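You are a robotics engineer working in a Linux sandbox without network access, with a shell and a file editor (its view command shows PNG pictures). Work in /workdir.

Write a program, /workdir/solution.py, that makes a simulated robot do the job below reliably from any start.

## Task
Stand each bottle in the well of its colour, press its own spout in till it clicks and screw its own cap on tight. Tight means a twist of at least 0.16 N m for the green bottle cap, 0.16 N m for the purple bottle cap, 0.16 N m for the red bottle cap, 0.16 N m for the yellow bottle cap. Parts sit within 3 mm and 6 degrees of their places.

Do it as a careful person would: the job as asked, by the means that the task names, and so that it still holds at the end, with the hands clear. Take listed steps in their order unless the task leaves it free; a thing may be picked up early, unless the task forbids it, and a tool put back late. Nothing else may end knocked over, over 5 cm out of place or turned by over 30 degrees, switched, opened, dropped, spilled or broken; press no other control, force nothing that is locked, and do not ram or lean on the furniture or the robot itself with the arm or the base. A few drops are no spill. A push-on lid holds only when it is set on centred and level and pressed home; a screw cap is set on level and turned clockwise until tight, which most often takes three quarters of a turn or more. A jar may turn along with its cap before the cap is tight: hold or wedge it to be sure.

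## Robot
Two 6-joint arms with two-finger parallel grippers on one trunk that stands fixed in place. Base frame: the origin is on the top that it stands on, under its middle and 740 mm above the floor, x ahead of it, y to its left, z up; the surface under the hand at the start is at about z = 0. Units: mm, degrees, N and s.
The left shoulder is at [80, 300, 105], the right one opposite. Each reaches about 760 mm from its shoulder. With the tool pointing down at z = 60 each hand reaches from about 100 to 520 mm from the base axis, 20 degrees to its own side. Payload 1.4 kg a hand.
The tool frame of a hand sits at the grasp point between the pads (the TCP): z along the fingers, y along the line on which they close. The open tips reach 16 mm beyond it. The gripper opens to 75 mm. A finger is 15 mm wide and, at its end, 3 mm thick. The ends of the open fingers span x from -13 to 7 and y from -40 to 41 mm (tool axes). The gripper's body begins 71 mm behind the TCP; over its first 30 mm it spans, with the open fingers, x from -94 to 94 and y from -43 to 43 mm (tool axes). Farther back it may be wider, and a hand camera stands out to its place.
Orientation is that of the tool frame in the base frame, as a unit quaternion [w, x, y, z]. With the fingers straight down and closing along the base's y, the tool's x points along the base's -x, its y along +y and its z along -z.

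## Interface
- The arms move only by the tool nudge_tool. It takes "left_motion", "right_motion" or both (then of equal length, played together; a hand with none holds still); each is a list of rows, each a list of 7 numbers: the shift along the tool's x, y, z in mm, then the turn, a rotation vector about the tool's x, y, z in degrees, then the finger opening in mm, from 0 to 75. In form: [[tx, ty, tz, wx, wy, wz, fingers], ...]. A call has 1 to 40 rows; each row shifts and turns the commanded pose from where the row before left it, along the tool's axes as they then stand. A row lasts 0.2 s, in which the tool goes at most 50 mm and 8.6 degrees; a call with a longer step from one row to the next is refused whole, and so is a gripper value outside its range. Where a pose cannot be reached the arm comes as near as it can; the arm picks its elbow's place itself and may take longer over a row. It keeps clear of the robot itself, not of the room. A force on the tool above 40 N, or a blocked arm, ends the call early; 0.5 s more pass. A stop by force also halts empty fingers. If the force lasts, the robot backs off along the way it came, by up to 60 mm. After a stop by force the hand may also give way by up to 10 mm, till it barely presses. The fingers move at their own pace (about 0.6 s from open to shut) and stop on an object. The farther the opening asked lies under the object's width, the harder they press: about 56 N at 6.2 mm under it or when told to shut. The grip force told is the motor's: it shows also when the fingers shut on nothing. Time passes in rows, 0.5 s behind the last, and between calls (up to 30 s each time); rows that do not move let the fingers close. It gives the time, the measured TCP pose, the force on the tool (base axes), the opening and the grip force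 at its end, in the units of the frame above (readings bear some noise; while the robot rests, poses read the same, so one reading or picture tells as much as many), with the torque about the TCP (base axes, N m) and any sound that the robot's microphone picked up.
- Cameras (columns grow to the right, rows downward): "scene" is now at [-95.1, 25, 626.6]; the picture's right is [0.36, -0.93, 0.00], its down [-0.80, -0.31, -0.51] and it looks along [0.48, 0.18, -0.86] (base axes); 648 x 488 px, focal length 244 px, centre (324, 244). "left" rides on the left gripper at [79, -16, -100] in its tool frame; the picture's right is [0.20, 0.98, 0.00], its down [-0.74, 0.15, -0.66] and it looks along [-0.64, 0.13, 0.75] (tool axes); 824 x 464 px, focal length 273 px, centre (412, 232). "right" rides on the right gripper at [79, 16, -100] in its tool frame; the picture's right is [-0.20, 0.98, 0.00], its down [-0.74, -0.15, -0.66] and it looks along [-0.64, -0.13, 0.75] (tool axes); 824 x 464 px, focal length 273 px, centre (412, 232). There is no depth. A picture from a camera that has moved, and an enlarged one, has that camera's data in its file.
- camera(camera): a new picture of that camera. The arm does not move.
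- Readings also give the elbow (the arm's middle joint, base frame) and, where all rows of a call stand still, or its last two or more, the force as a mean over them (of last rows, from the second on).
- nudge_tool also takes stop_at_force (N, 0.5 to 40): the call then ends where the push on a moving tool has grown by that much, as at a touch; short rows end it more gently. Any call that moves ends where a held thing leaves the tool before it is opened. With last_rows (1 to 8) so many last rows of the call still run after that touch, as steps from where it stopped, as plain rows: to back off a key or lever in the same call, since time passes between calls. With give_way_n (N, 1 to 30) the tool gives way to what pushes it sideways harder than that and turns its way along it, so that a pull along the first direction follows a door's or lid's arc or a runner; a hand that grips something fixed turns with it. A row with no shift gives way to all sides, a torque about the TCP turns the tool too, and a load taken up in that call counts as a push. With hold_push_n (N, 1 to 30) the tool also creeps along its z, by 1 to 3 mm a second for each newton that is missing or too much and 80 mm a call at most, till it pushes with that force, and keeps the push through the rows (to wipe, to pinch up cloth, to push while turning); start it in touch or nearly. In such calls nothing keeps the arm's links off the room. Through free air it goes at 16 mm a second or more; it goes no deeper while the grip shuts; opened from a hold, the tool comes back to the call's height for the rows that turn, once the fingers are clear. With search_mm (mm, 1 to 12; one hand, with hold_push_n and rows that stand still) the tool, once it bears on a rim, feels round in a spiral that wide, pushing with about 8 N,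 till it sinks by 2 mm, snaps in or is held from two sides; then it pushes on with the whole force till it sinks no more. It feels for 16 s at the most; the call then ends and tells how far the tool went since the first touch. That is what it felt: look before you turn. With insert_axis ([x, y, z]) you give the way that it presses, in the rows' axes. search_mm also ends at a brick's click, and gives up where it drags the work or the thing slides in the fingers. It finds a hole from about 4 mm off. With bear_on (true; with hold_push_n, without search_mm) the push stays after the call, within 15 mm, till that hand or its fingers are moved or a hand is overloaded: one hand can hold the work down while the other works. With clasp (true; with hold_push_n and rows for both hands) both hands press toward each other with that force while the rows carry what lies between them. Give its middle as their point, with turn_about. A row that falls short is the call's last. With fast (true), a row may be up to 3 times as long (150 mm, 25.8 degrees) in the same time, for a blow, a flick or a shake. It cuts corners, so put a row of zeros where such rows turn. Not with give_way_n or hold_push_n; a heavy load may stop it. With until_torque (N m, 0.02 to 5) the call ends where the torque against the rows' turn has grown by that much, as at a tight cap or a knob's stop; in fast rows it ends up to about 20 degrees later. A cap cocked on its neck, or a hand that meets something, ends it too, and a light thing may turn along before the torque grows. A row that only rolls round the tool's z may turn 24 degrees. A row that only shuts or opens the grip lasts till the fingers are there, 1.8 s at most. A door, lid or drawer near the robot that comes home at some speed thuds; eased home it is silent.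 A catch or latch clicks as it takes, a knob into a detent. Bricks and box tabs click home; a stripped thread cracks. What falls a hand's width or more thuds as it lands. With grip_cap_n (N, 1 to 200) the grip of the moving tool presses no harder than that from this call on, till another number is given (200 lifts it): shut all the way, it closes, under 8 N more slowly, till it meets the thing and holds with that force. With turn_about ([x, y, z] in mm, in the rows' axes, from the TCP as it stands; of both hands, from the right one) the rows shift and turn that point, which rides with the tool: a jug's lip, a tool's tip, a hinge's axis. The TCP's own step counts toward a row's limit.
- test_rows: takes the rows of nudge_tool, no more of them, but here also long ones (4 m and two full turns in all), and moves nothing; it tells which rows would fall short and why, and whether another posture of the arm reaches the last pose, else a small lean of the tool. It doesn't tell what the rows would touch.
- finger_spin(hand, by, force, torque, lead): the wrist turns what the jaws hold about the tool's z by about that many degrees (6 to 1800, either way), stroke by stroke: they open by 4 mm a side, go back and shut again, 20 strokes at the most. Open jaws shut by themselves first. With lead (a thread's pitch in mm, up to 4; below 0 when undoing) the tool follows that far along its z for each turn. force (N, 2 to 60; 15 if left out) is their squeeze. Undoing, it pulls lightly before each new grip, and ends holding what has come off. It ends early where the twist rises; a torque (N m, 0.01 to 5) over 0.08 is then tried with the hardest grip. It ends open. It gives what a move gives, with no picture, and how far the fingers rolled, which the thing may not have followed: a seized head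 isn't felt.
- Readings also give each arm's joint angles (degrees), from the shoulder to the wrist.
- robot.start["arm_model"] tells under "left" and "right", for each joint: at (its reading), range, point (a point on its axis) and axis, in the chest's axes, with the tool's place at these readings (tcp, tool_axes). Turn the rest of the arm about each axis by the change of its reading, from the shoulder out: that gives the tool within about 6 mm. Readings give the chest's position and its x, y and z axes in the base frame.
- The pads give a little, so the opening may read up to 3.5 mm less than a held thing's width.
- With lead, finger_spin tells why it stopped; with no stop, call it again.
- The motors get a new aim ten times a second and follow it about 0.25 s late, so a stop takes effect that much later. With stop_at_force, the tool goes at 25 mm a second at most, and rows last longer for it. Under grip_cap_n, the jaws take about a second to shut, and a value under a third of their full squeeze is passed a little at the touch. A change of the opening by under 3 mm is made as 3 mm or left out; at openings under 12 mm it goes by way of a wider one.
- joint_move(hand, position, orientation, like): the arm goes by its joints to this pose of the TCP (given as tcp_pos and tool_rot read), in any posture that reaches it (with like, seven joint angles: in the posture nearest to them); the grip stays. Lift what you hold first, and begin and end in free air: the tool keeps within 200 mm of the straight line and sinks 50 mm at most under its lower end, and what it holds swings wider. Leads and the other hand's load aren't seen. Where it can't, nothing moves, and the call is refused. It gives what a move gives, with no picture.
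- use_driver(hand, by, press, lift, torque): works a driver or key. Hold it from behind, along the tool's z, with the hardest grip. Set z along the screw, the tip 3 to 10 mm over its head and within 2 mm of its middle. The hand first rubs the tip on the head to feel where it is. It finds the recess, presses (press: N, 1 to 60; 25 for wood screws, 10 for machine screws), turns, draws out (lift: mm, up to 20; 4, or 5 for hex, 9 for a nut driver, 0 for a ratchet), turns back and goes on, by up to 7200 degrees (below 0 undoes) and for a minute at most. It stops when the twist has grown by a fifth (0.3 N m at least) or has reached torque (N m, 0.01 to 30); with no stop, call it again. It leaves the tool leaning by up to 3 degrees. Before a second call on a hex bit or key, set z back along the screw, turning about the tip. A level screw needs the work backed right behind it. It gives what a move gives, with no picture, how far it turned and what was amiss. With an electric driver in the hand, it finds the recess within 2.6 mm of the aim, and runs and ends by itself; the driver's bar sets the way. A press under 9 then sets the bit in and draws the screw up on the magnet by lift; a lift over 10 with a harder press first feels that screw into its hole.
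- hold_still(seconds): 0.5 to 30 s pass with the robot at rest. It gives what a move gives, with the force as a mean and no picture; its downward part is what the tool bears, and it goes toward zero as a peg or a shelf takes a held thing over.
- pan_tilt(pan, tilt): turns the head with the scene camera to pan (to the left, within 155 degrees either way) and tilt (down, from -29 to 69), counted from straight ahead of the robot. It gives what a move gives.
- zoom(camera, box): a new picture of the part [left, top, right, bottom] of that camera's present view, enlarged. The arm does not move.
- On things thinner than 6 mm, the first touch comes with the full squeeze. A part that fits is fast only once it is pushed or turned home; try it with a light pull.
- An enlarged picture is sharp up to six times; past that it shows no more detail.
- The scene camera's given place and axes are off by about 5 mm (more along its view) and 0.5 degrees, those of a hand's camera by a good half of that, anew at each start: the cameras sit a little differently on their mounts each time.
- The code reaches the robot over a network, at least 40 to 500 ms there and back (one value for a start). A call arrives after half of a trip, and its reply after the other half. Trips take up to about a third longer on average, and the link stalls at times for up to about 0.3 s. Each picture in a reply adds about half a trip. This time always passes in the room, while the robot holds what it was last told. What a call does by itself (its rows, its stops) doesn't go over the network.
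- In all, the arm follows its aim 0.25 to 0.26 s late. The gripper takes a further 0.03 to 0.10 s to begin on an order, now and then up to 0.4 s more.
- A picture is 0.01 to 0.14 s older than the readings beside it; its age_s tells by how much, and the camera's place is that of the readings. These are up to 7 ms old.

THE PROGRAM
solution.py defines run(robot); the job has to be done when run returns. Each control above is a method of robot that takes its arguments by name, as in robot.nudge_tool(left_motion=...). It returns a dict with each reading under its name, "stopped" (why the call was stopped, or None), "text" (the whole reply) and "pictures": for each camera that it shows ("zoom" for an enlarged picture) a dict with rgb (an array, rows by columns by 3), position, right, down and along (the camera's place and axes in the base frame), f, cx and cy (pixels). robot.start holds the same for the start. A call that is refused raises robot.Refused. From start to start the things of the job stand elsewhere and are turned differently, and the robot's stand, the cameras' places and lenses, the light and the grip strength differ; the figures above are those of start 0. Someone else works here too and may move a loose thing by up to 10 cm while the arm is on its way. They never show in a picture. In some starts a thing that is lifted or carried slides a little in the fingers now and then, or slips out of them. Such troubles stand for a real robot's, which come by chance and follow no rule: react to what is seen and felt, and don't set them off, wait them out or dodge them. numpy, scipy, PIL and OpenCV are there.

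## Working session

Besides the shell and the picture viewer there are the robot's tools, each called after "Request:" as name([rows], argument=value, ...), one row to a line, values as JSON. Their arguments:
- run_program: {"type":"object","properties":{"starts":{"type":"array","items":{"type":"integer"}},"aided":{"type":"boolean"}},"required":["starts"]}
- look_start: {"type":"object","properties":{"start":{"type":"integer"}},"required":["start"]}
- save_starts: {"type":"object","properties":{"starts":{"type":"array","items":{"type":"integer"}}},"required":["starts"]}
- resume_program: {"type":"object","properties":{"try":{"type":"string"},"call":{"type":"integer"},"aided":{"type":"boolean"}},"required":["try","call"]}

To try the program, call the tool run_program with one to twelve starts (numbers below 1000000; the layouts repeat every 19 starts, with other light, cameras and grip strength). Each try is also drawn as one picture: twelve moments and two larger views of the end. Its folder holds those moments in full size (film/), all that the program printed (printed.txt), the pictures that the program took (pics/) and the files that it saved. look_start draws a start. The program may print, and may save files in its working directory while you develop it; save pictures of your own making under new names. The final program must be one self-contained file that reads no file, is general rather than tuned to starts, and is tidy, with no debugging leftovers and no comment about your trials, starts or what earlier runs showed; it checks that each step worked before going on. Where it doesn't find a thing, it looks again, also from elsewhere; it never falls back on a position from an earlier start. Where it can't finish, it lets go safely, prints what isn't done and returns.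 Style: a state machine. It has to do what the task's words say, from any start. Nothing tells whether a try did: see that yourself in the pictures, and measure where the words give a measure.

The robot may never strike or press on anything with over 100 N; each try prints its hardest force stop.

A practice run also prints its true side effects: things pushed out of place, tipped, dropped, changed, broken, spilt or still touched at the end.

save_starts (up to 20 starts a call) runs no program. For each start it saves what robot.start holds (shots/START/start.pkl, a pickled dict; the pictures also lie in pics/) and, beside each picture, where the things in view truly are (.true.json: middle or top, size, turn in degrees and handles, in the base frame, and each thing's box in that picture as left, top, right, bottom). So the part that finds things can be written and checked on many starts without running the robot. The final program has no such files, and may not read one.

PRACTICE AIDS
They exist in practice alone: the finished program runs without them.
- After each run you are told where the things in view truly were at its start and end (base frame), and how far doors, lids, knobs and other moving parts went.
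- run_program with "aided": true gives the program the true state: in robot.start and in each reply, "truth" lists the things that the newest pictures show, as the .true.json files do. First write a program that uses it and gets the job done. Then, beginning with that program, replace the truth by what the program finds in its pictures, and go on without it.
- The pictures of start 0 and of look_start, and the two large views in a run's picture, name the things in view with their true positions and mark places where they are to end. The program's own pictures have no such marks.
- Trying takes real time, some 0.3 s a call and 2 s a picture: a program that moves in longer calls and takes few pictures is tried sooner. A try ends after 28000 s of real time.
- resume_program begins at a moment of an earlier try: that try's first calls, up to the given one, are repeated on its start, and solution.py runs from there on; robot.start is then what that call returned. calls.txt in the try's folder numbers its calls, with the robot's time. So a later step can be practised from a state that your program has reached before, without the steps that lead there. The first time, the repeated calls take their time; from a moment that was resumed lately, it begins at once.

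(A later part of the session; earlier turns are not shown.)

View /workdir/v/m.png

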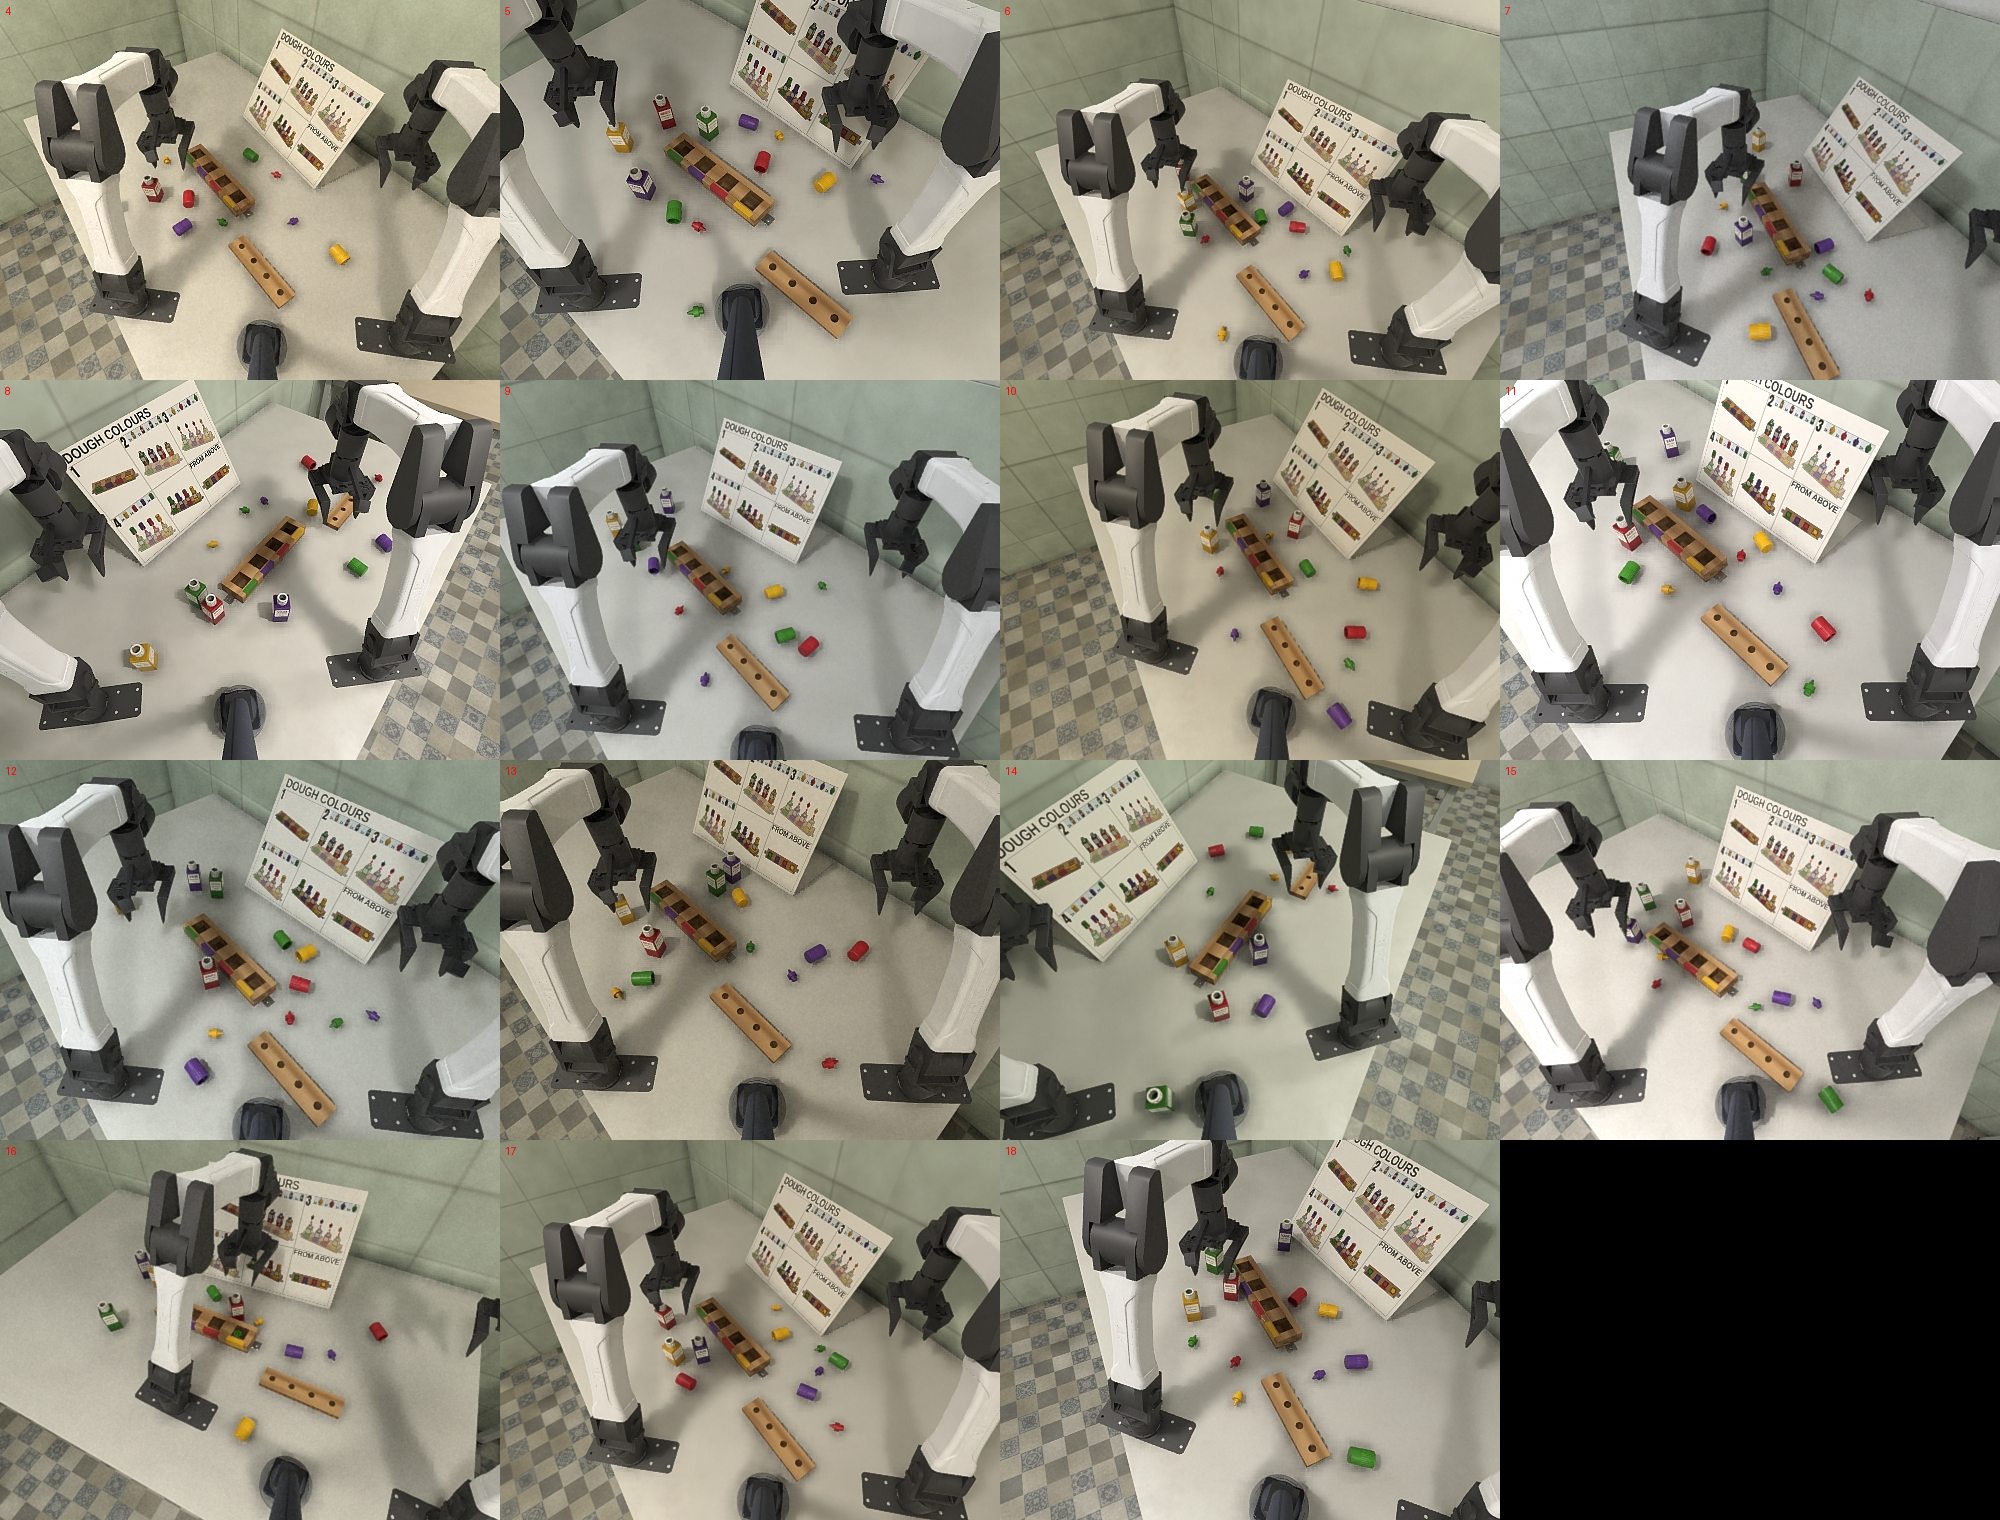

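```bash
cd /workdir; cat > solution.py <<'EOF'
import numpy as np, time
from PIL import Image
def run(robot):
    s=robot.start
    print([k for k in s]); print(dir(robot))
    print(s.get('truth'))
    def sv(r,n):
        for k,p in r['pictures'].items():
            print(n,k,p['rgb'].shape,{a:b for a,b in p.items() if a!='rgb'})
    for n,b in [('leaf',[380,80,560,260]),('leaf2',[400,130,508,211]),('rack',[300,165,408,246]),('board',[330,250,438,331]),('sq',[300,160,340,260])]:
        t=time.time()
        r=robot.zoom(camera='scene',box=b); print(r['text'], time.time()-t); sv(r,n)
    t=time.time()
    r=robot.nudge_tool(left_motion=[[0,0,-20,0,0,0,75]]*4); print(r['text'], time.time()-t); sv(r,'n'); print({k:v for k,v in r.items() if k not in('pictures','text')})
    t=time.time()
    r=robot.test_rows(left_motion=[[-600,0,0,0,0,0,75]]); print(r, time.time()-t)
    t=time.time()
    r=robot.hold_still(seconds=0.5); print(r['text'], time.time()-t); sv(r,'h')
    r=robot.pan_tilt(pan=0,tilt=60); print(r['text']); sv(r,'p')
    r=robot.camera(camera='left'); print(r['text']); sv(r,'c')
    r=robot.zoom(camera='left',box=[0,0,274,154]); print(r['text']); sv(r,'c')
    r=robot.joint_move(hand='left',position=[300,300,200],orientation=[0,0,1,0]); print(r['text']); sv(r,'j')
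EOF
```

```text
(no output)
```

Request:
run_program(starts=[0], aided=true)

```text
start 0: the program crashed; ended at 5 s after 12 calls; force stops 0; side effects: none; picture: runs/003_start0/film.png
truly, at the start (base frame, mm): green bottle middle [603.0, 465.0, 44.0], turned 75.0 degrees; purple bottle middle [599.0, 290.0, 44.0], turned -133.0 degrees; red bottle middle [306.0, 174.0, 44.0], turned 180.0 degrees; yellow bottle middle [714.0, 129.0, 44.0], turned -63.0 degrees; green spout middle [423.0, 56.0, 11.0], turned -80.0 degrees; green bottle cap middle [482.0, 36.0, 16.0], turned 28.0 degrees; purple spout middle [455.0, 103.0, 11.0], turned 150.0 degrees; purple bottle cap middle [585.0, 119.0, 16.0], turned -50.0 degrees; red spout middle [364.0, 3.0, 11.0], turned -162.0 degrees; red bottle cap middle [239.0, 224.0, 16.0], turned 122.0 degrees; yellow spout middle [262.0, -6.0, 11.0], turned 135.0 degrees; yellow bottle cap middle [204.0, -147.0, 16.0], turned -46.0 degrees; bottle leaflet middle [557.0, -139.0, 133.0], turned -129.0 degrees; spout board middle [140.0, -13.0, 8.0], turned -135.0 degrees
truly, at the end (base frame, mm): purple bottle middle [599.0, 290.0, 44.0], turned -133.0 degrees; red bottle middle [306.0, 174.0, 44.0], turned 180.0 degrees; yellow bottle middle [714.0, 129.0, 44.0], turned -63.0 degrees; green spout middle [423.0, 56.0, 11.0], turned -80.0 degrees; green bottle cap middle [482.0, 36.0, 16.0], turned 28.0 degrees; purple spout middle [455.0, 103.0, 11.0], turned 150.0 degrees; purple bottle cap middle [585.0, 119.0, 16.0], turned -50.0 degrees; red spout middle [364.0, 3.0, 11.0], turned -162.0 degrees; red bottle cap middle [239.0, 224.0, 16.0], turned 122.0 degrees; yellow spout middle [262.0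, -6.0, 11.0], turned 135.0 degrees; yellow bottle cap middle [204.0, -147.0, 16.0], turned -46.0 degrees; bottle leaflet middle [557.0, -139.0, 133.0], turned -129.0 degrees; spout board middle [140.0, -13.0, 8.0], turned -135.0 degrees
nger_force: 0.1
left_joint angles: [0.5, 26.2, 0.0, 66.8, 87.6, 89.9, 0.3]
left_elbow: [196.0, 299.1, 341.9]
right_tcp_pos: [306.0, -297.0, 125.1]
right_tool_rot: [-0.012, -0.001, 1.0, 0.002]
right_force: [-0.4, -0.6, -0.3]
right_mean force: [-0.21, 0.28, 0.11]
right_moment: [-0.01, 0.02, -0.01]
right_grip_width: 75.0
right_finger_force: 0.0
right_joint angles: [0.5, 5.1, 0.0, 99.4, 76.8, 89.8, 0.4]
right_elbow: [104.0, -299.9, 367.8]
chest position: [0.1, -0.2, 104.9]
chest axes: [[1.0, 0.0, 0.0], [0.0, 1.0, 0.0], [0.0, 0.0, 1.0]]
head pan, tilt: [21.1, 59.1] 0.42465734481811523
time: 4.6
left_tcp_pos: [397.9, 296.2, 149.5]
left_tool_rot: [-0.004, 0.002, 1.0, -0.001]
left_force: [-0.2, 0.3, -0.5]
left_moment: [0.0, 0.0, -0.03]
left_grip_width: 75.0
left_finger_force: 0.1
left_joint angles: [0.5, 26.2, 0.0, 66.8, 87.6, 89.9, 0.3]
left_elbow: [196.0, 299.1, 341.9]
right_tcp_pos: [306.0, -297.0, 125.1]
right_tool_rot: [-0.012, -0.001, 1.0, 0.002]
right_force: [-0.9, 1.1, -0.1]
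right_moment: [0.03, 0.0, -0.02]
right_grip_width: 75.0
right_finger_force: 0.0
right_joint angles: [0.5, 5.1, 0.0, 99.4, 76.8, 89.8, 0.4]
right_elbow: [104.0, -299.9, 367.8]
chest position: [0.1, -0.2, 104.9]
chest axes: [[1.0, 0.0, 0.0], [0.0, 1.0, 0.0], [0.0, 0.0, 1.0]]
head pan, tilt: [0.1, 60.0]
taken
c left (464, 824, 3) {'position': array([320. , 280.7, 249.8]), 'right': array([-1.996e-01,  9.799e-01, -3.000e-04]), 'down': array([0.745 , 0.152 , 0.6495]), 'along': array([ 0.6365,  0.1294, -0.7603]), 'f': 273.0, 'cx': 412.0, 'cy': 232.0, 'age_s': 0.084}
3.01 times; it has an f, cx and cy of its own
c zoom (464, 824, 3) {'position': array([320. , 280.7, 249.8]), 'right': array([-1.996e-01,  9.799e-01, -3.000e-04]), 'down': array([0.745 , 0.152 , 0.6495]), 'along': array([ 0.6365,  0.1294, -0.7603]), 'f': 821.1, 'cx': 1239.0, 'cy': 697.7, 'age_s': 0.083}
Traceback (most recent call last):
  File "solution.py", line 22, in run
    r=robot.joint_move(hand='left',position=[300,300,200],orientation=[0,0,1,0]); print(r['text']); sv(r,'j')
Refused: it found no way there; nothing moved
```

```bash
cd /workdir; ls runs/003_start0 runs/003_start0/pics; grep -v -E '^(left_|right_|chest|head)' runs/003_start0/printed.txt | cut -c1-900 | head -60; cat runs/003_start0/calls.txt
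```

```text
runs/003_start0:
calls.txt
film
film.png
pics
printed.txt
solution.py

runs/003_start0/pics:
000_left.json
000_left.png
000_right.json
000_right.png
000_scene.json
000_scene.png
001_zoom.json
001_zoom.png
002_zoom.json
002_zoom.png
003_zoom.json
003_zoom.png
004_zoom.json
004_zoom.png
005_zoom.json
005_zoom.png
010_left.json
010_left.png
011_zoom.json
011_zoom.png
['stopped', 'text', 'time', 'left_tcp_pos', 'left_tool_rot', 'left_force', 'left_moment', 'left_grip_width', 'left_finger_force', 'left_joint angles', 'left_elbow', 'right_tcp_pos', 'right_tool_rot', 'right_force', 'right_moment', 'right_grip_width', 'right_finger_force', 'right_joint angles', 'right_elbow', 'chest position', 'chest axes', 'head pan, tilt', 'truth', 'pictures', 'arm_model']
['Refused', '__class__', '__delattr__', '__dict__', '__dir__', '__doc__', '__eq__', '__firstlineno__', '__format__', '__ge__', '__getattr__', '__getattribute__', '__getstate__', '__gt__', '__hash__', '__init__', '__init_subclass__', '__le__', '__lt__', '__module__', '__ne__', '__new__', '__reduce__', '__reduce_ex__', '__repr__', '__setattr__', '__sizeof__', '__static_attributes__', '__str__', '__subclasshook__', '__weakref__', '_answer', '_n', 'start']
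[{'name': 'green bottle', 'centre': [603.0, 465.0, 44.0], 'size': [36.0, 36.0, 88.0], 'yaw': 75.0, 'tilt': 0, 'foot_top_z': [0.0, 88.0]}, {'name': 'purple bottle', 'centre': [599.0, 290.0, 44.0], 'size': [36.0, 36.0, 88.0], 'yaw': -133.0, 'tilt': 0, 'foot_top_z': [0.0, 88.0]}, {'name': 'red bottle', 'centre': [306.0, 174.0, 44.0], 'size': [36.0, 36.0, 88.0], 'yaw': 180.0, 'tilt': 0, 'foot_top_z': [0.0, 88.0]}, {'name': 'yellow bottle', 'centre': [714.0, 129.0, 44.0], 'size': [36.0, 36.0, 88.0], 'yaw': -63.0, 'tilt': 0, 'foot_top_z': [0.0, 88.0]}, {'name': 'green spout', 'centre': [423.0, 56.0, 11.0], 'size': [21.0, 21.0, 32.0], 'yaw': -80.0, 'tilt': 90, 'foot_top_z': [0.0, 21.0]}, {'name': 'green bottle cap', 'centre': [482.0, 36.0, 16.0], 'size': [32.0, 32.0, 44.0], 'yaw': 28.0, 'tilt': 90, 'foot_top_z': [0.0, 32.0]}, {'name': 'purple spout', 'centre': [455.0, 103.0, 11.0], 'size': [21.
2.71 times; it has an f, cx and cy of its own 0.537076473236084
leaf zoom (488, 648, 3) {'position': array([-95.1,  25. , 626.6]), 'right': array([ 0.3593, -0.9332,  0.    ]), 'down': array([-0.8004, -0.3081, -0.5142]), 'along': array([ 0.4798,  0.1847, -0.8577]), 'f': 660.9, 'cx': -71.8, 'cy': 444.6, 'age_s': 0.106}
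6.00 times; it has an f, cx and cy of its own 0.40648961067199707
leaf2 zoom (488, 648, 3) {'position': array([-95.1,  25. , 626.6]), 'right': array([ 0.3593, -0.9332,  0.    ]), 'down': array([-0.8004, -0.3081, -0.5142]), 'along': array([ 0.4798,  0.1847, -0.8577]), 'f': 1462.7, 'cx': -456.0, 'cy': 685.0, 'age_s': 0.105}
6.00 times; it has an f, cx and cy of its own 0.45072460174560547
rack zoom (488, 648, 3) {'position': array([-95.1,  25. , 626.6]), 'right': array([ 0.3593, -0.9332,  0.    ]), 'down': array([-0.8004, -0.3081, -0.5142]), 'along': array([ 0.4798,  0.1847, -0.8577]), 'f': 1462.7, 'cx': 144.0, 'cy': 475.0, 'age_s': 0.104}
6.00 times; it has an f, cx and cy of its own 0.424213171005249
board zoom (488, 648, 3) {'position': array([-95.1,  25. , 626.6]), 'right': array([ 0.3593, -0.9332,  0.    ]), 'down': array([-0.8004, -0.3081, -0.5142]), 'along': array([ 0.4798,  0.1847, -0.8577]), 'f': 1462.7, 'cx': -36.0, 'cy': -35.0, 'age_s': 0.093}
4.88 times; it has an f, cx and cy of its own 0.3944275379180908
sq zoom (488, 648, 3) {'position': array([-95.1,  25. , 626.6]), 'right': array([ 0.3593, -0.9332,  0.    ]), 'down': array([-0.8004, -0.3081, -0.5142]), 'along': array([ 0.4798,  0.1847, -0.8577]), 'f': 1189.7, 'cx': 343.5, 'cy': 409.9, 'age_s': 0.106}
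time: 2.0
left hand out of reach, approached as far as the arm can: row 2 (row 2: joint 4 at its end (1 is at the shoulder); short by 13.0 mm and 0.0 degrees)
left joints allow a turn about the tool's z of: [120.0, -120.0]
{'stopped': None, 'time': 2.0, 'left_tcp_pos': [397.7, 295.7, 149.3], 'left_tool_rot': [-0.005, 0.002, 1.0, -0.001], 'left_force': [-4.7, 0.8, -3.0], 'left_moment': [0.01, -0.05, -0.02], 'left_grip_width': 75.0, 'left_finger_force': 0.0, 'left_joint angles': [0.6, 26.2, 0.0, 66.8, 87.6, 89.9, 0.4], 'left_elbow': [196.9, 299.0, 342.0], 'left hand out of reach, approached as far as the arm can': 'row 2 (row 2: joint 4 at its end (1 is at the shoulder); short by 13.0 mm and 0.0 degrees)', 'right_tcp_pos': [306.0, -297.0, 125.1], 'right_tool_rot': [-0.012, -0.001, 1.0, 0.002], 'right_force': [0.2, -0.4, 0.1], 'right_moment': [0.01, 0.02, 0.01], 'right_grip_width': 75.0, 'right_finger_force': 0.1, 'right_joint angles': [0.5, 5.1, 0.0, 99.4, 76.8, 89.8, 0.4], 'right_elbow': [104.0, -299.9, 367.8], "left joints allow a turn about the tool's z of": [120.0, -120.0], 'chest position': [0.1, -0.2, 
{'stopped': None, 'text': 'left hand would fall short: row 1 (row 1: joint 4 at its end (1 is at the shoulder); short by 596.0 mm and 0.0 degrees; no clear posture reaches the last pose from here)', 'left hand would fall short': 'row 1 (row 1: joint 4 at its end (1 is at the shoulder); short by 596.0 mm and 0.0 degrees; no clear posture reaches the last pose from here)', 'truth': [{'name': 'green bottle', 'centre': [603.0, 465.0, 44.0], 'size': [36.0, 36.0, 88.0], 'yaw': 75.0, 'tilt': 0, 'foot_top_z': [0.0, 88.0]}, {'name': 'purple bottle', 'centre': [599.0, 290.0, 44.0], 'size': [36.0, 36.0, 88.0], 'yaw': -133.0, 'tilt': 0, 'foot_top_z': [0.0, 88.0]}, {'name': 'red bottle',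 'centre': [306.0, 174.0, 44.0], 'size': [36.0, 36.0, 88.0], 'yaw': 180.0, 'tilt': 0, 'foot_top_z': [0.0, 88.0]}, {'name': 'yellow bottle', 'centre': [714.0, 129.0, 44.0], 'size': [36.0, 36.0, 88.0], 'yaw': -63.0, 'ti
time: 3.3
time: 4.6
taken
c left (464, 824, 3) {'position': array([320. , 280.7, 249.8]), 'right': array([-1.996e-01,  9.799e-01, -3.000e-04]), 'down': array([0.745 , 0.152 , 0.6495]), 'along': array([ 0.6365,  0.1294, -0.7603]), 'f': 273.0, 'cx': 412.0, 'cy': 232.0, 'age_s': 0.084}
3.01 times; it has an f, cx and cy of its own
c zoom (464, 824, 3) {'position': array([320. , 280.7, 249.8]), 'right': array([-1.996e-01,  9.799e-01, -3.000e-04]), 'down': array([0.745 , 0.152 , 0.6495]), 'along': array([ 0.6365,  0.1294, -0.7603]), 'f': 821.1, 'cx': 1239.0, 'cy': 697.7, 'age_s': 0.083}
Traceback (most recent call last):
  File "solution.py", line 22, in run
    r=robot.joint_move(hand='left',position=[300,300,200],orientation=[0,0,1,0]); print(r['text']); sv(r,'j')
Refused: it found no way there; nothing moved
1 0.1 s zoom
2 0.3 s zoom
3 0.5 s zoom
4 0.7 s zoom
5 0.9 s zoom
6 2.0 s nudge_tool
7 2.1 s test_rows
8 3.3 s hold_still
9 4.6 s pan_tilt
10 4.8 s camera
11 5.0 s zoom
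```

```bash
cd /workdir; python3 -c "
from PIL import Image
im=Image.new('RGB',(648*2,488*2))
for i,n in enumerate(['001','002','003','004']):
    im.paste(Image.open(f'runs/003_start0/pics/{n}_zoom.png'),((i%2)*648,(i//2)*488))
im.save('v/m.png')
"
```

```text
(no output)
```

View /workdir/v/m.png

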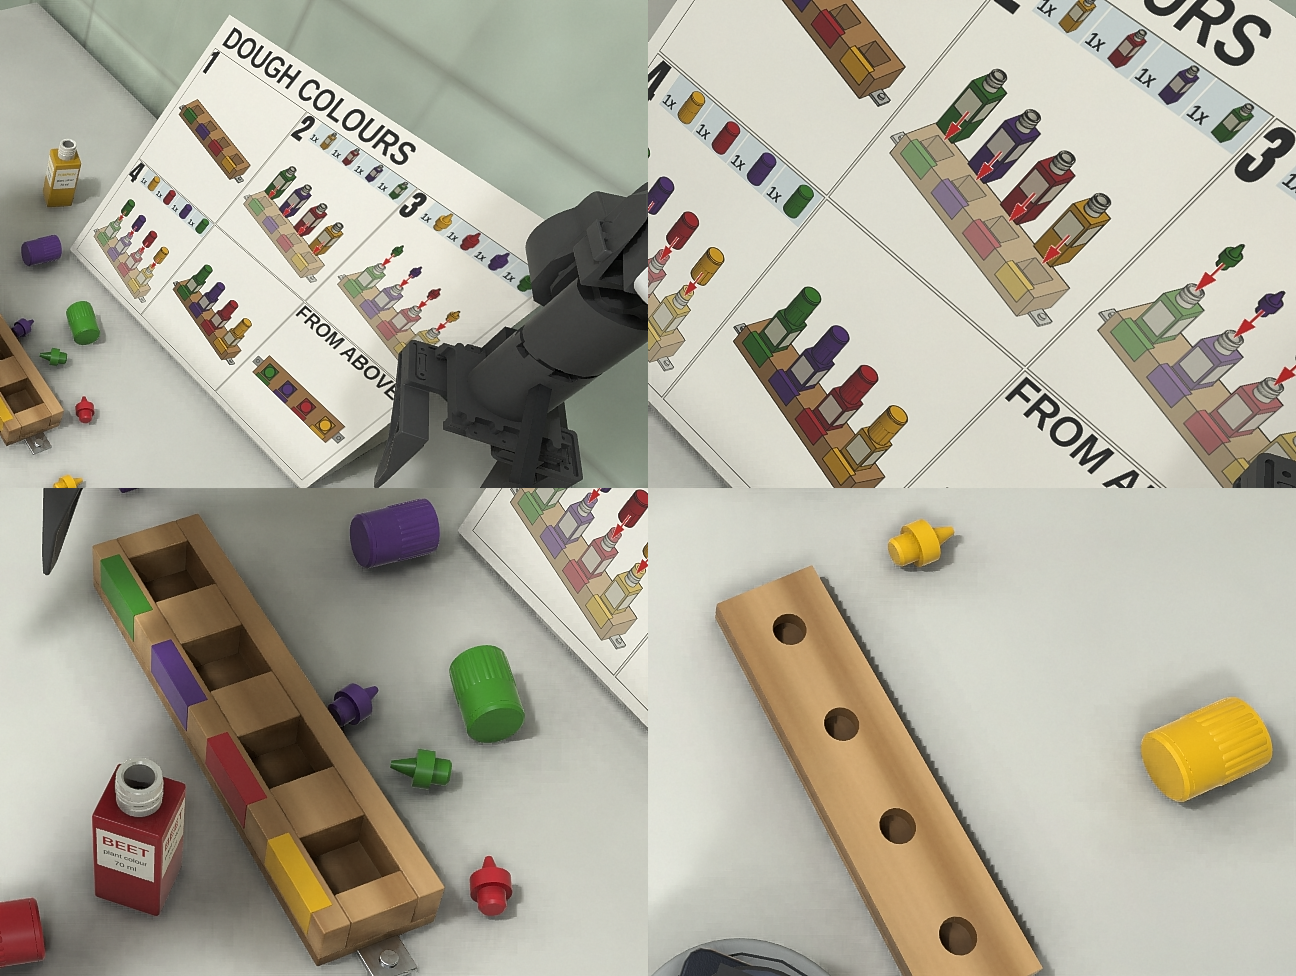

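```bash
cd /workdir; mkdir -p dev; cat > dev/k0.py <<'EOF'
import pickle, numpy as np
from scipy.spatial.transform import Rotation as Rot
np.set_printoptions(precision=2,suppress=True,linewidth=150)
for s in [0,2,5,8]:
  d=pickle.load(open(f'shots/{s}/start.pkl','rb'))
  for h in ['left','right']:
    m=d['arm_model'][h]
    idx=[0,1,3,4,5,6]
    P=np.array(m['point'])[idx];A=np.array(m['axis'])[idx];A/=np.linalg.norm(A,axis=1)[:,None];at=np.array(m['at'])[idx]
    q=np.array([0,0,90,0,90,0.])
    R=np.eye(3);t=np.zeros(3);out=[]
    for i in range(6):
        out.append((R@P[i]+t,R@A[i]))
        Ri=Rot.from_rotvec(A[i]*np.radians(q[i]-at[i])).as_matrix()
        t=t+R@(P[i]-Ri@P[i]);R=R@Ri
    print(s,h,np.array([o[0] for o in out]).ravel())
    if s==0: print(np.array([o[1] for o in out]).ravel())
    print('   tcp',R@np.array(m['tcp'])+t,(R@np.array(m['tool_axes']).T).T.ravel())
EOF
python3 dev/k0.py
```

```text
0 left [ 60.   300.   -40.9   80.   299.93   0.    79.99 299.96 264.01 325.03 299.99 324.03 399.09 300.04 363.55 434.35 300.02 324.01]
[ 0.  0. -1. -0.  1.  0. -0.  1. -0. -0.  1. -0.  0. -0.  1. -1. -0.  0.]
   tcp [565.31 299.97 280.  ] [-0.  0. -1. -0.  1.  0.  1.  0. -0.]
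0 right [  60.   -300.    -40.9    80.   -299.95    0.     80.04 -299.94  264.07  325.06 -299.98  323.98  399.03 -299.96  363.48  434.29 -299.97  323.92]
[ 0.  0.  1. -0.  1.  0. -0.  1. -0. -0.  1. -0. -0. -0. -1.  1.  0. -0.]
   tcp [ 565.29 -299.95  279.96] [-0. -0. -1. -0.  1. -0.  1.  0. -0.]
2 left [ 60.   300.   -40.9   80.04 299.96   0.    79.97 299.93 264.02 324.98 300.02 323.99 398.94 300.08 363.53 434.29 300.07 323.96]
   tcp [565.24 300.   279.94] [-0. -0. -1. -0.  1. -0.  1.  0. -0.]
2 right [  60.   -300.    -40.9    80.   -300.      0.     79.97 -299.92  264.04  325.   -299.94  324.05  398.98 -299.94  363.54  434.35 -299.97  324.06]
   tcp [ 565.3  -299.96  280.08] [ 0.  0. -1. -0.  1.  0.  1.  0.  0.]
5 left [ 60.   300.   -40.9   80.   299.94  -0.    80.04 300.02 264.01 324.98 300.03 324.02 398.93 299.99 363.57 434.29 300.03 324.07]
   tcp [565.23 299.98 280.02] [-0. -0. -1. -0.  1. -0.  1.  0. -0.]
5 right [  60.   -300.    -40.9    80.   -299.93   -0.     80.   -299.94  264.05  325.   -299.99  324.02  398.97 -299.96  363.58  434.21 -299.98  324.  ]
   tcp [ 565.25 -299.96  280.06] [ 0. -0. -1. -0.  1.  0.  1.  0.  0.]
8 left [ 60.   300.   -40.9   80.   299.97  -0.    80.   299.95 264.08 324.98 299.96 324.04 398.95 299.98 363.55 434.3  300.05 324.02]
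   tcp [565.23 300.07 280.04] [ 0.  0. -1. -0.  1.  0.  1.  0.  0.]
8 right [  60.   -300.    -40.9    80.   -299.93    0.     79.96 -299.97  264.04  325.   -299.95  323.98  398.96 -299.98  363.5   434.27 -300.    324.01]
   tcp [ 565.29 -300.03  279.98] [-0.  0. -1. -0.  1. -0.  1.  0. -0.]
```

```bash
cd /workdir
cat > dev/kin.py <<'EOF'
import numpy as np
from scipy.spatial.transform import Rotation as Rot
SIDE={'left':1.,'right':-1.}
def rot(axis,deg):
    a=np.asarray(axis,float); return Rot.from_rotvec(a/np.linalg.norm(a)*np.radians(deg)).as_matrix()
def rx(d):
    c,s=np.cos(np.radians(d)),np.sin(np.radians(d)); return np.array([[1,0,0],[0,c,-s],[0,s,c]])
def ry(d):
    c,s=np.cos(np.radians(d)),np.sin(np.radians(d)); return np.array([[c,0,s],[0,1,0],[-s,0,c]])
def rz(d):
    c,s=np.cos(np.radians(d)),np.sin(np.radians(d)); return np.array([[c,-s,0],[s,c,0],[0,0,1]])
def T(R,p):
    M=np.eye(4);M[:3,:3]=R;M[:3,3]=p;return M
def qread(r,h):
    a=r[h+'_joint angles'];s=SIDE[h]
    return np.array([-s*a[0],a[1],a[3]-90,a[4],-s*(a[5]-90),-s*a[6]])
def fk(h,q):
    R=rz(q[0]);p=np.array([60,300*SIDE[h],105.])+R@[20,0,0]
    R=R@ry(q[1]);p=p+R@[0,0,264]
    R=R@ry(q[2]);p=p+R@[245,0,60]
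    R=R@ry(q[3]);p=p+R@[74,0,0]
    R=R@rz(q[4])@rx(q[5])
    return T(R@ry(90),p+R@[166.3,0,-44])
def ik(h,M):
    R=M[:3,:3];W=M[:3,3]-R@[44,0,166.3]-[60,300*SIDE[h],105]
    q1=np.degrees(np.arctan2(W[1],W[0]))
    L=rz(-q1)@R@ry(-90)
    q5=np.degrees(np.arcsin(np.clip(L[1,0],-1,1)));ph=np.arctan2(-L[2,0],L[0,0])
    q6=np.degrees(np.arctan2(-L[1,2],L[1,1]))
    r=np.hypot(W[0],W[1])-20-74*np.cos(ph);z=W[2]+74*np.sin(ph)
    d=np.hypot(r,z);b=np.hypot(245,60)
    if d>264+b: return None
    q2=np.degrees(np.arctan2(r,z)-np.arccos(np.clip((264**2+d*d-b*b)/(2*264*d),-1,1)))
    q3=np.degrees(np.arccos(np.clip((d*d-264**2-b*b)/(2*264*b),-1,1))-np.arctan2(245,60))
    return np.array([q1,q2,q3,np.degrees(ph)-q2-q3,q5,q6])
def tcp(r,h):
    w,x,y,z=r[h+'_tool_rot'];return T(Rot.from_quat([x,y,z,w]).as_matrix(),r[h+'_tcp_pos'])
def step(A,B):
    D=np.linalg.inv(A)@B
    return list(D[:3,3])+list(np.degrees(Rot.from_matrix(D[:3,:3]).as_rotvec()))
def proj(p,X):
    d=np.asarray(X,float)-p['position'];z=d@p['along']
    return np.stack([p['cx']+p['f']*(d@p['right'])/z,p['cy']+p['f']*(d@p['down'])/z],-1)
EOF
python3 -c "
import sys;sys.path.insert(0,'dev')
from kin import *
import pickle
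np.set_printoptions(precision=2,suppress=True,linewidth=150)
for s in [0,2,5]:
  d=pickle.load(open(f'shots/{s}/start.pkl','rb'))
  for h in SIDE:
    q=qread(d,h);print(q,step(fk(h,q),tcp(d,h))@np.eye(6),ik(h,fk(h,q)))
"
cat > dev/p1.py <<'EOF'
np.set_printoptions(precision=1,suppress=True,linewidth=170)
def run(robot):
    r=robot.start
    cmd={h:tcp(r,h) for h in SIDE}
    def goq(h,q,g=75):
        q0=ik(h,cmd[h]);q=np.array(q,float)
        n=int(np.ceil(np.abs(q-q0).max()/4))+1
        Ms=[cmd[h]]+[fk(h,q0+(q-q0)*(i+1)/n) for i in range(n)]
        rows=[step(a,b)+[g] for a,b in zip(Ms,Ms[1:])]+[[0]*6+[g]]*2
        for i in range(0,len(rows),40):
            r=robot.nudge_tool(**{h+'_motion':[[float(v) for v in x] for x in rows[i:i+40]]})
        cmd[h]=Ms[-1]
        print(h,q,'got',qread(r,h)-q,'dT',np.array(step(cmd[h],tcp(r,h))),'fk',np.array(step(fk(h,qread(r,h)),tcp(r,h))),r['stopped'],[v for k,v in r.items() if 'reach' in k],r[h+'_force'])
        return r
    def shot(h,r):
        p=robot.camera(camera='scene')['pictures']['scene']
        M=tcp(r,h);X=(M@[0,0,-70,1])[:3];c=proj(p,X);w=p['f']*190/np.linalg.norm(X-p['position'])
        b=[max(0,c[0]-w),max(0,c[1]-w*.75),min(648,c[0]+w),min(488,c[1]+w*.75)]
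        z=robot.zoom(camera='scene',box=[int(v) for v in b])
        print('SHOT',list(M.ravel()))
    h='left'
    goq(h,[0,0,0,40,0,0])
    robot.pan_tilt(pan=10,tilt=35)
    for q,g in [([-20,-10,0,10,-70,0],75),([-20,-10,0,10,-70,90],75),([-20,-10,0,10,-70,-90],75),([-20,-10,0,10,-70,-115],0),([-20,-10,0,10,-70,45],0),([-20,-10,0,10,-70,0],30)]:
        r=goq(h,q,g);shot(h,r);robot.camera(camera='left')
EOF
cat dev/kin.py dev/p1.py > solution.py
```

```text
[ -0.4  25.8 -16.2  81.5   0.2  -0.3] [-0.03 -1.09 -0.23  0.44  0.05  0.02] [ -0.4  25.8 -16.2  81.5   0.2  -0.3]
[ 0.4  5.1  9.4 76.8 -0.2  0.4] [ 0.24  1.36  0.36 -0.44  0.08 -0.12] [ 0.4  5.1  9.4 76.8 -0.2  0.4]
[-12.   26.3 -23.   87.6   0.2 -11.9] [ 0.13 -0.98  0.14  0.38  0.19  0.02] [-12.   26.3 -23.   87.6   0.2 -11.9]
[  0.3  26.3 -16.7  82.1  -0.1   0.4] [-0.16  0.72 -0.12 -0.23  0.02  0.01] [  0.3  26.3 -16.7  82.1  -0.1   0.4]
[ -0.4  25.8 -15.9  80.9   0.2  -0.4] [ 0.12 -1.3  -0.2   0.43  0.    0.  ] [ -0.4  25.8 -15.9  80.9   0.2  -0.4]
[11.3  4.3 10.2 76.2 -0.3 11.4] [ 0.45  1.83  0.1  -0.66  0.18 -0.1 ] [11.3  4.3 10.2 76.2 -0.3 11.4]
```

Request:
run_program(starts=[3])

```text
start 3: the program ran to its end; ended at 47 s after 28 calls; force stops 0; side effects: none; picture: runs/004_start3/film.png
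truly, at the start (base frame, mm): green bottle middle [310.0, 334.0, 44.0], turned -74.0 degrees; purple bottle middle [559.0, 164.0, 44.0], turned -25.0 degrees; red bottle middle [534.0, 397.0, 44.0], turned -136.0 degrees; yellow bottle middle [696.0, 376.0, 44.0], turned -126.0 degrees; green spout middle [349.0, 149.0, 11.0], turned -124.0 degrees; green bottle cap middle [197.0, -58.0, 16.0], turned -105.0 degrees; purple spout middle [97.0, -103.0, 11.0], turned 61.0 degrees; purple bottle cap middle [357.0, -13.0, 16.0], turned 112.0 degrees; red spout middle [201.0, -191.0, 11.0], turned -63.0 degrees; red bottle cap middle [256.0, 213.0, 16.0], turned 16.0 degrees; yellow spout middle [246.0, -106.0, 11.0], turned 147.0 degrees; yellow bottle cap middle [277.0, -2.0, 16.0], turned 59.0 degrees; spout board middle [175.0, 23.0, 8.0], turned -135.0 degrees; bottle leaflet middle [736.0, 10.0, 133.0], turned -131.0 degrees
truly, at the end (base frame, mm): green bottle middle [310.0, 334.0, 44.0], turned -74.0 degrees; purple bottle middle [559.0, 164.0, 44.0], turned -25.0 degrees; red bottle middle [534.0, 397.0, 44.0], turned -136.0 degrees; yellow bottle middle [696.0, 376.0, 44.0], turned -126.0 degrees; green spout middle [349.0, 149.0, 11.0], turned -124.0 degrees; green bottle cap middle [197.0, -58.0, 16.0], turned -105.0 degrees; purple spout middle [97.0, -103.0, 11.0], turned 61.0 degrees; purple bottle cap middle [357.0, -13.0, 16.0], turned 112.0 degrees; red spout middle [201.0, -191.0, 11.0], turned -63.0 degrees; red bottle cap middle [256.0, 213.0, 16.0], turned 16.0 degrees; yellow spout middle [246.0, -106.0, 11.0], turned 147.0 degrees; yellow bottle cap middle [277.0, -2.0, 16.0], turned 59.0 degrees; spout board middle [175.0, 23.0, 8.0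], turned -135.0 degrees
t [-20. -10.   0.  10. -70. -90.] got [  0.2   0.1  -0.3   0.7 140.2   0.4] dT [-0.4 -0.2 -0.9 -0.2  0.  -0.2] fk [  28.1   -0.6 -322.5    0.9  140.4   -0. ] None [] [-0.3, -0.8, -0.9]
SHOT [np.float64(-0.9999959988076446), np.float64(-0.0028288429952125736), np.float64(-4.001192355321996e-06), np.float64(278.6), np.float64(-4.001192355321996e-06), np.float64(0.0028288429952127696), np.float64(-0.9999959988076444), np.float64(39.2), np.float64(0.0028288429952125736), np.float64(-0.9999919976152892), np.float64(-0.0028288429952127176), np.float64(466.8), np.float64(0.0), np.float64(0.0), np.float64(0.0), np.float64(1.0)]
left [ -20.  -10.    0.   10.  -70. -115.] got [  0.1   0.1  -0.1  -0.4 140.2   0. ] dT [-0.5 -0.8 -0.4  0.1  0.1  0.3] fk [  32.4   15.4 -319.5  -59.5  127.1   -0. ] None [] [0.2, 0.9, -1.1]
SHOT [np.float64(-0.9081427853916912), np.float64(-0.4186591908240836), np.float64(-0.0010785543769497585), np.float64(283.1), np.float64(0.0016848660211348232), np.float64(-0.001078554376949644), np.float64(-0.9999979989714713), np.float64(38.7), np.float64(0.41865718979555494), np.float64(-0.9081427853916912), np.float64(0.0016848660211347712), np.float64(485.7), np.float64(0.0), np.float64(0.0), np.float64(0.0), np.float64(1.0)]
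left [-20. -10.   0.  10. -70.  45.] got [  0.1   0.    0.2  -0.6 140.   -0.6] dT [ 0.9  0.5 -0.1 -0.2  0.  -0.3] fk [-112.9 -115.7 -273.8  100.1  -97.9   -0. ] None [] [-1.4, 0.5, -0.7]
SHOT [np.float64(0.7033694085783653), np.float64(0.7108204763050856), np.float64(0.0023928103837584924), np.float64(354.3), np.float64(0.00021571245529711236), np.float64(0.0031527973211708527), np.float64(-0.9999950066561276), np.float64(38.4), np.float64(-0.7108244709801836), np.float64(0.7033664125720416), np.float64(0.002064248356940246), np.float64(435.2), np.float64(0.0), np.float64(0.0), np.float64(0.0), np.float64(1.0)]
left [-20. -10.   0.  10. -70.   0.] got [  0.2   0.    0.   -0.4 140.3  -0.1] dT [-0.7  0.3 -0.6  0.2 -0.2  0.3] fk [   0.4 -105.6 -295.   140.7    0.2   -0. ] None [] [-0.1, 0.1, -0.9]
SHOT [np.float64(0.004997942965593027), np.float64(0.9999829831703557), np.float64(-0.0030089758771424946), np.float64(322.5), np.float64(-0.0030089758771424946), np.float64(-0.002993961027456138), np.float64(-0.9999909910901885), np.float64(38.9), np.float64(-0.9999829831703557), np.float64(0.0050069518754048414), np.float64(0.002993961027456138), np.float64(423.3), np.float64(0.0), np.float64(0.0), np.float64(0.0), np.float64(1.0)]
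```

```bash
cd /workdir; sed -i 's/-s\*(a\[5\]-90)/s*(a[5]-90)/' dev/kin.py; cat > dev/mont.py <<'EOF'
import sys
from PIL import Image, ImageDraw
def mont(files,cols,out='v/m.png',w=None):
    ims=[Image.open(f).convert('RGB') if isinstance(f,str) else Image.fromarray(f) for f in files]
    w=w or max(i.width for i in ims)
    ims=[i.resize((w,int(i.height*w/i.width)),Image.LANCZOS) if i.width!=w else i for i in ims]
    h=max(i.height for i in ims)
    im=Image.new('RGB',(w*cols,h*((len(ims)+cols-1)//cols)))
    for k,(i,f) in enumerate(zip(ims,files)):
        if isinstance(f,str): ImageDraw.Draw(i).text((3,3),f.split('/')[-1],fill=(255,0,255))
        im.paste(i,((k%cols)*w,(k//cols)*h))
    im.save(out)
if __name__=='__main__':
    mont(sys.argv[3:],int(sys.argv[1]),w=int(sys.argv[2]) or None)
EOF
ls runs/004_start3/pics | grep png | tr '\n' ' '; python3 dev/mont.py 3 0 runs/004_start3/pics/*zoom.png
```

```text
000_left.png 000_right.png 000_scene.png 005_scene.png 006_zoom.png 007_left.png 010_scene.png 011_zoom.png 012_left.png 016_scene.png 017_zoom.png 018_left.png 020_scene.png 021_zoom.png 022_left.png 026_scene.png 027_zoom.png 028_left.png 030_scene.png 031_zoom.png 032_left.png 
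```

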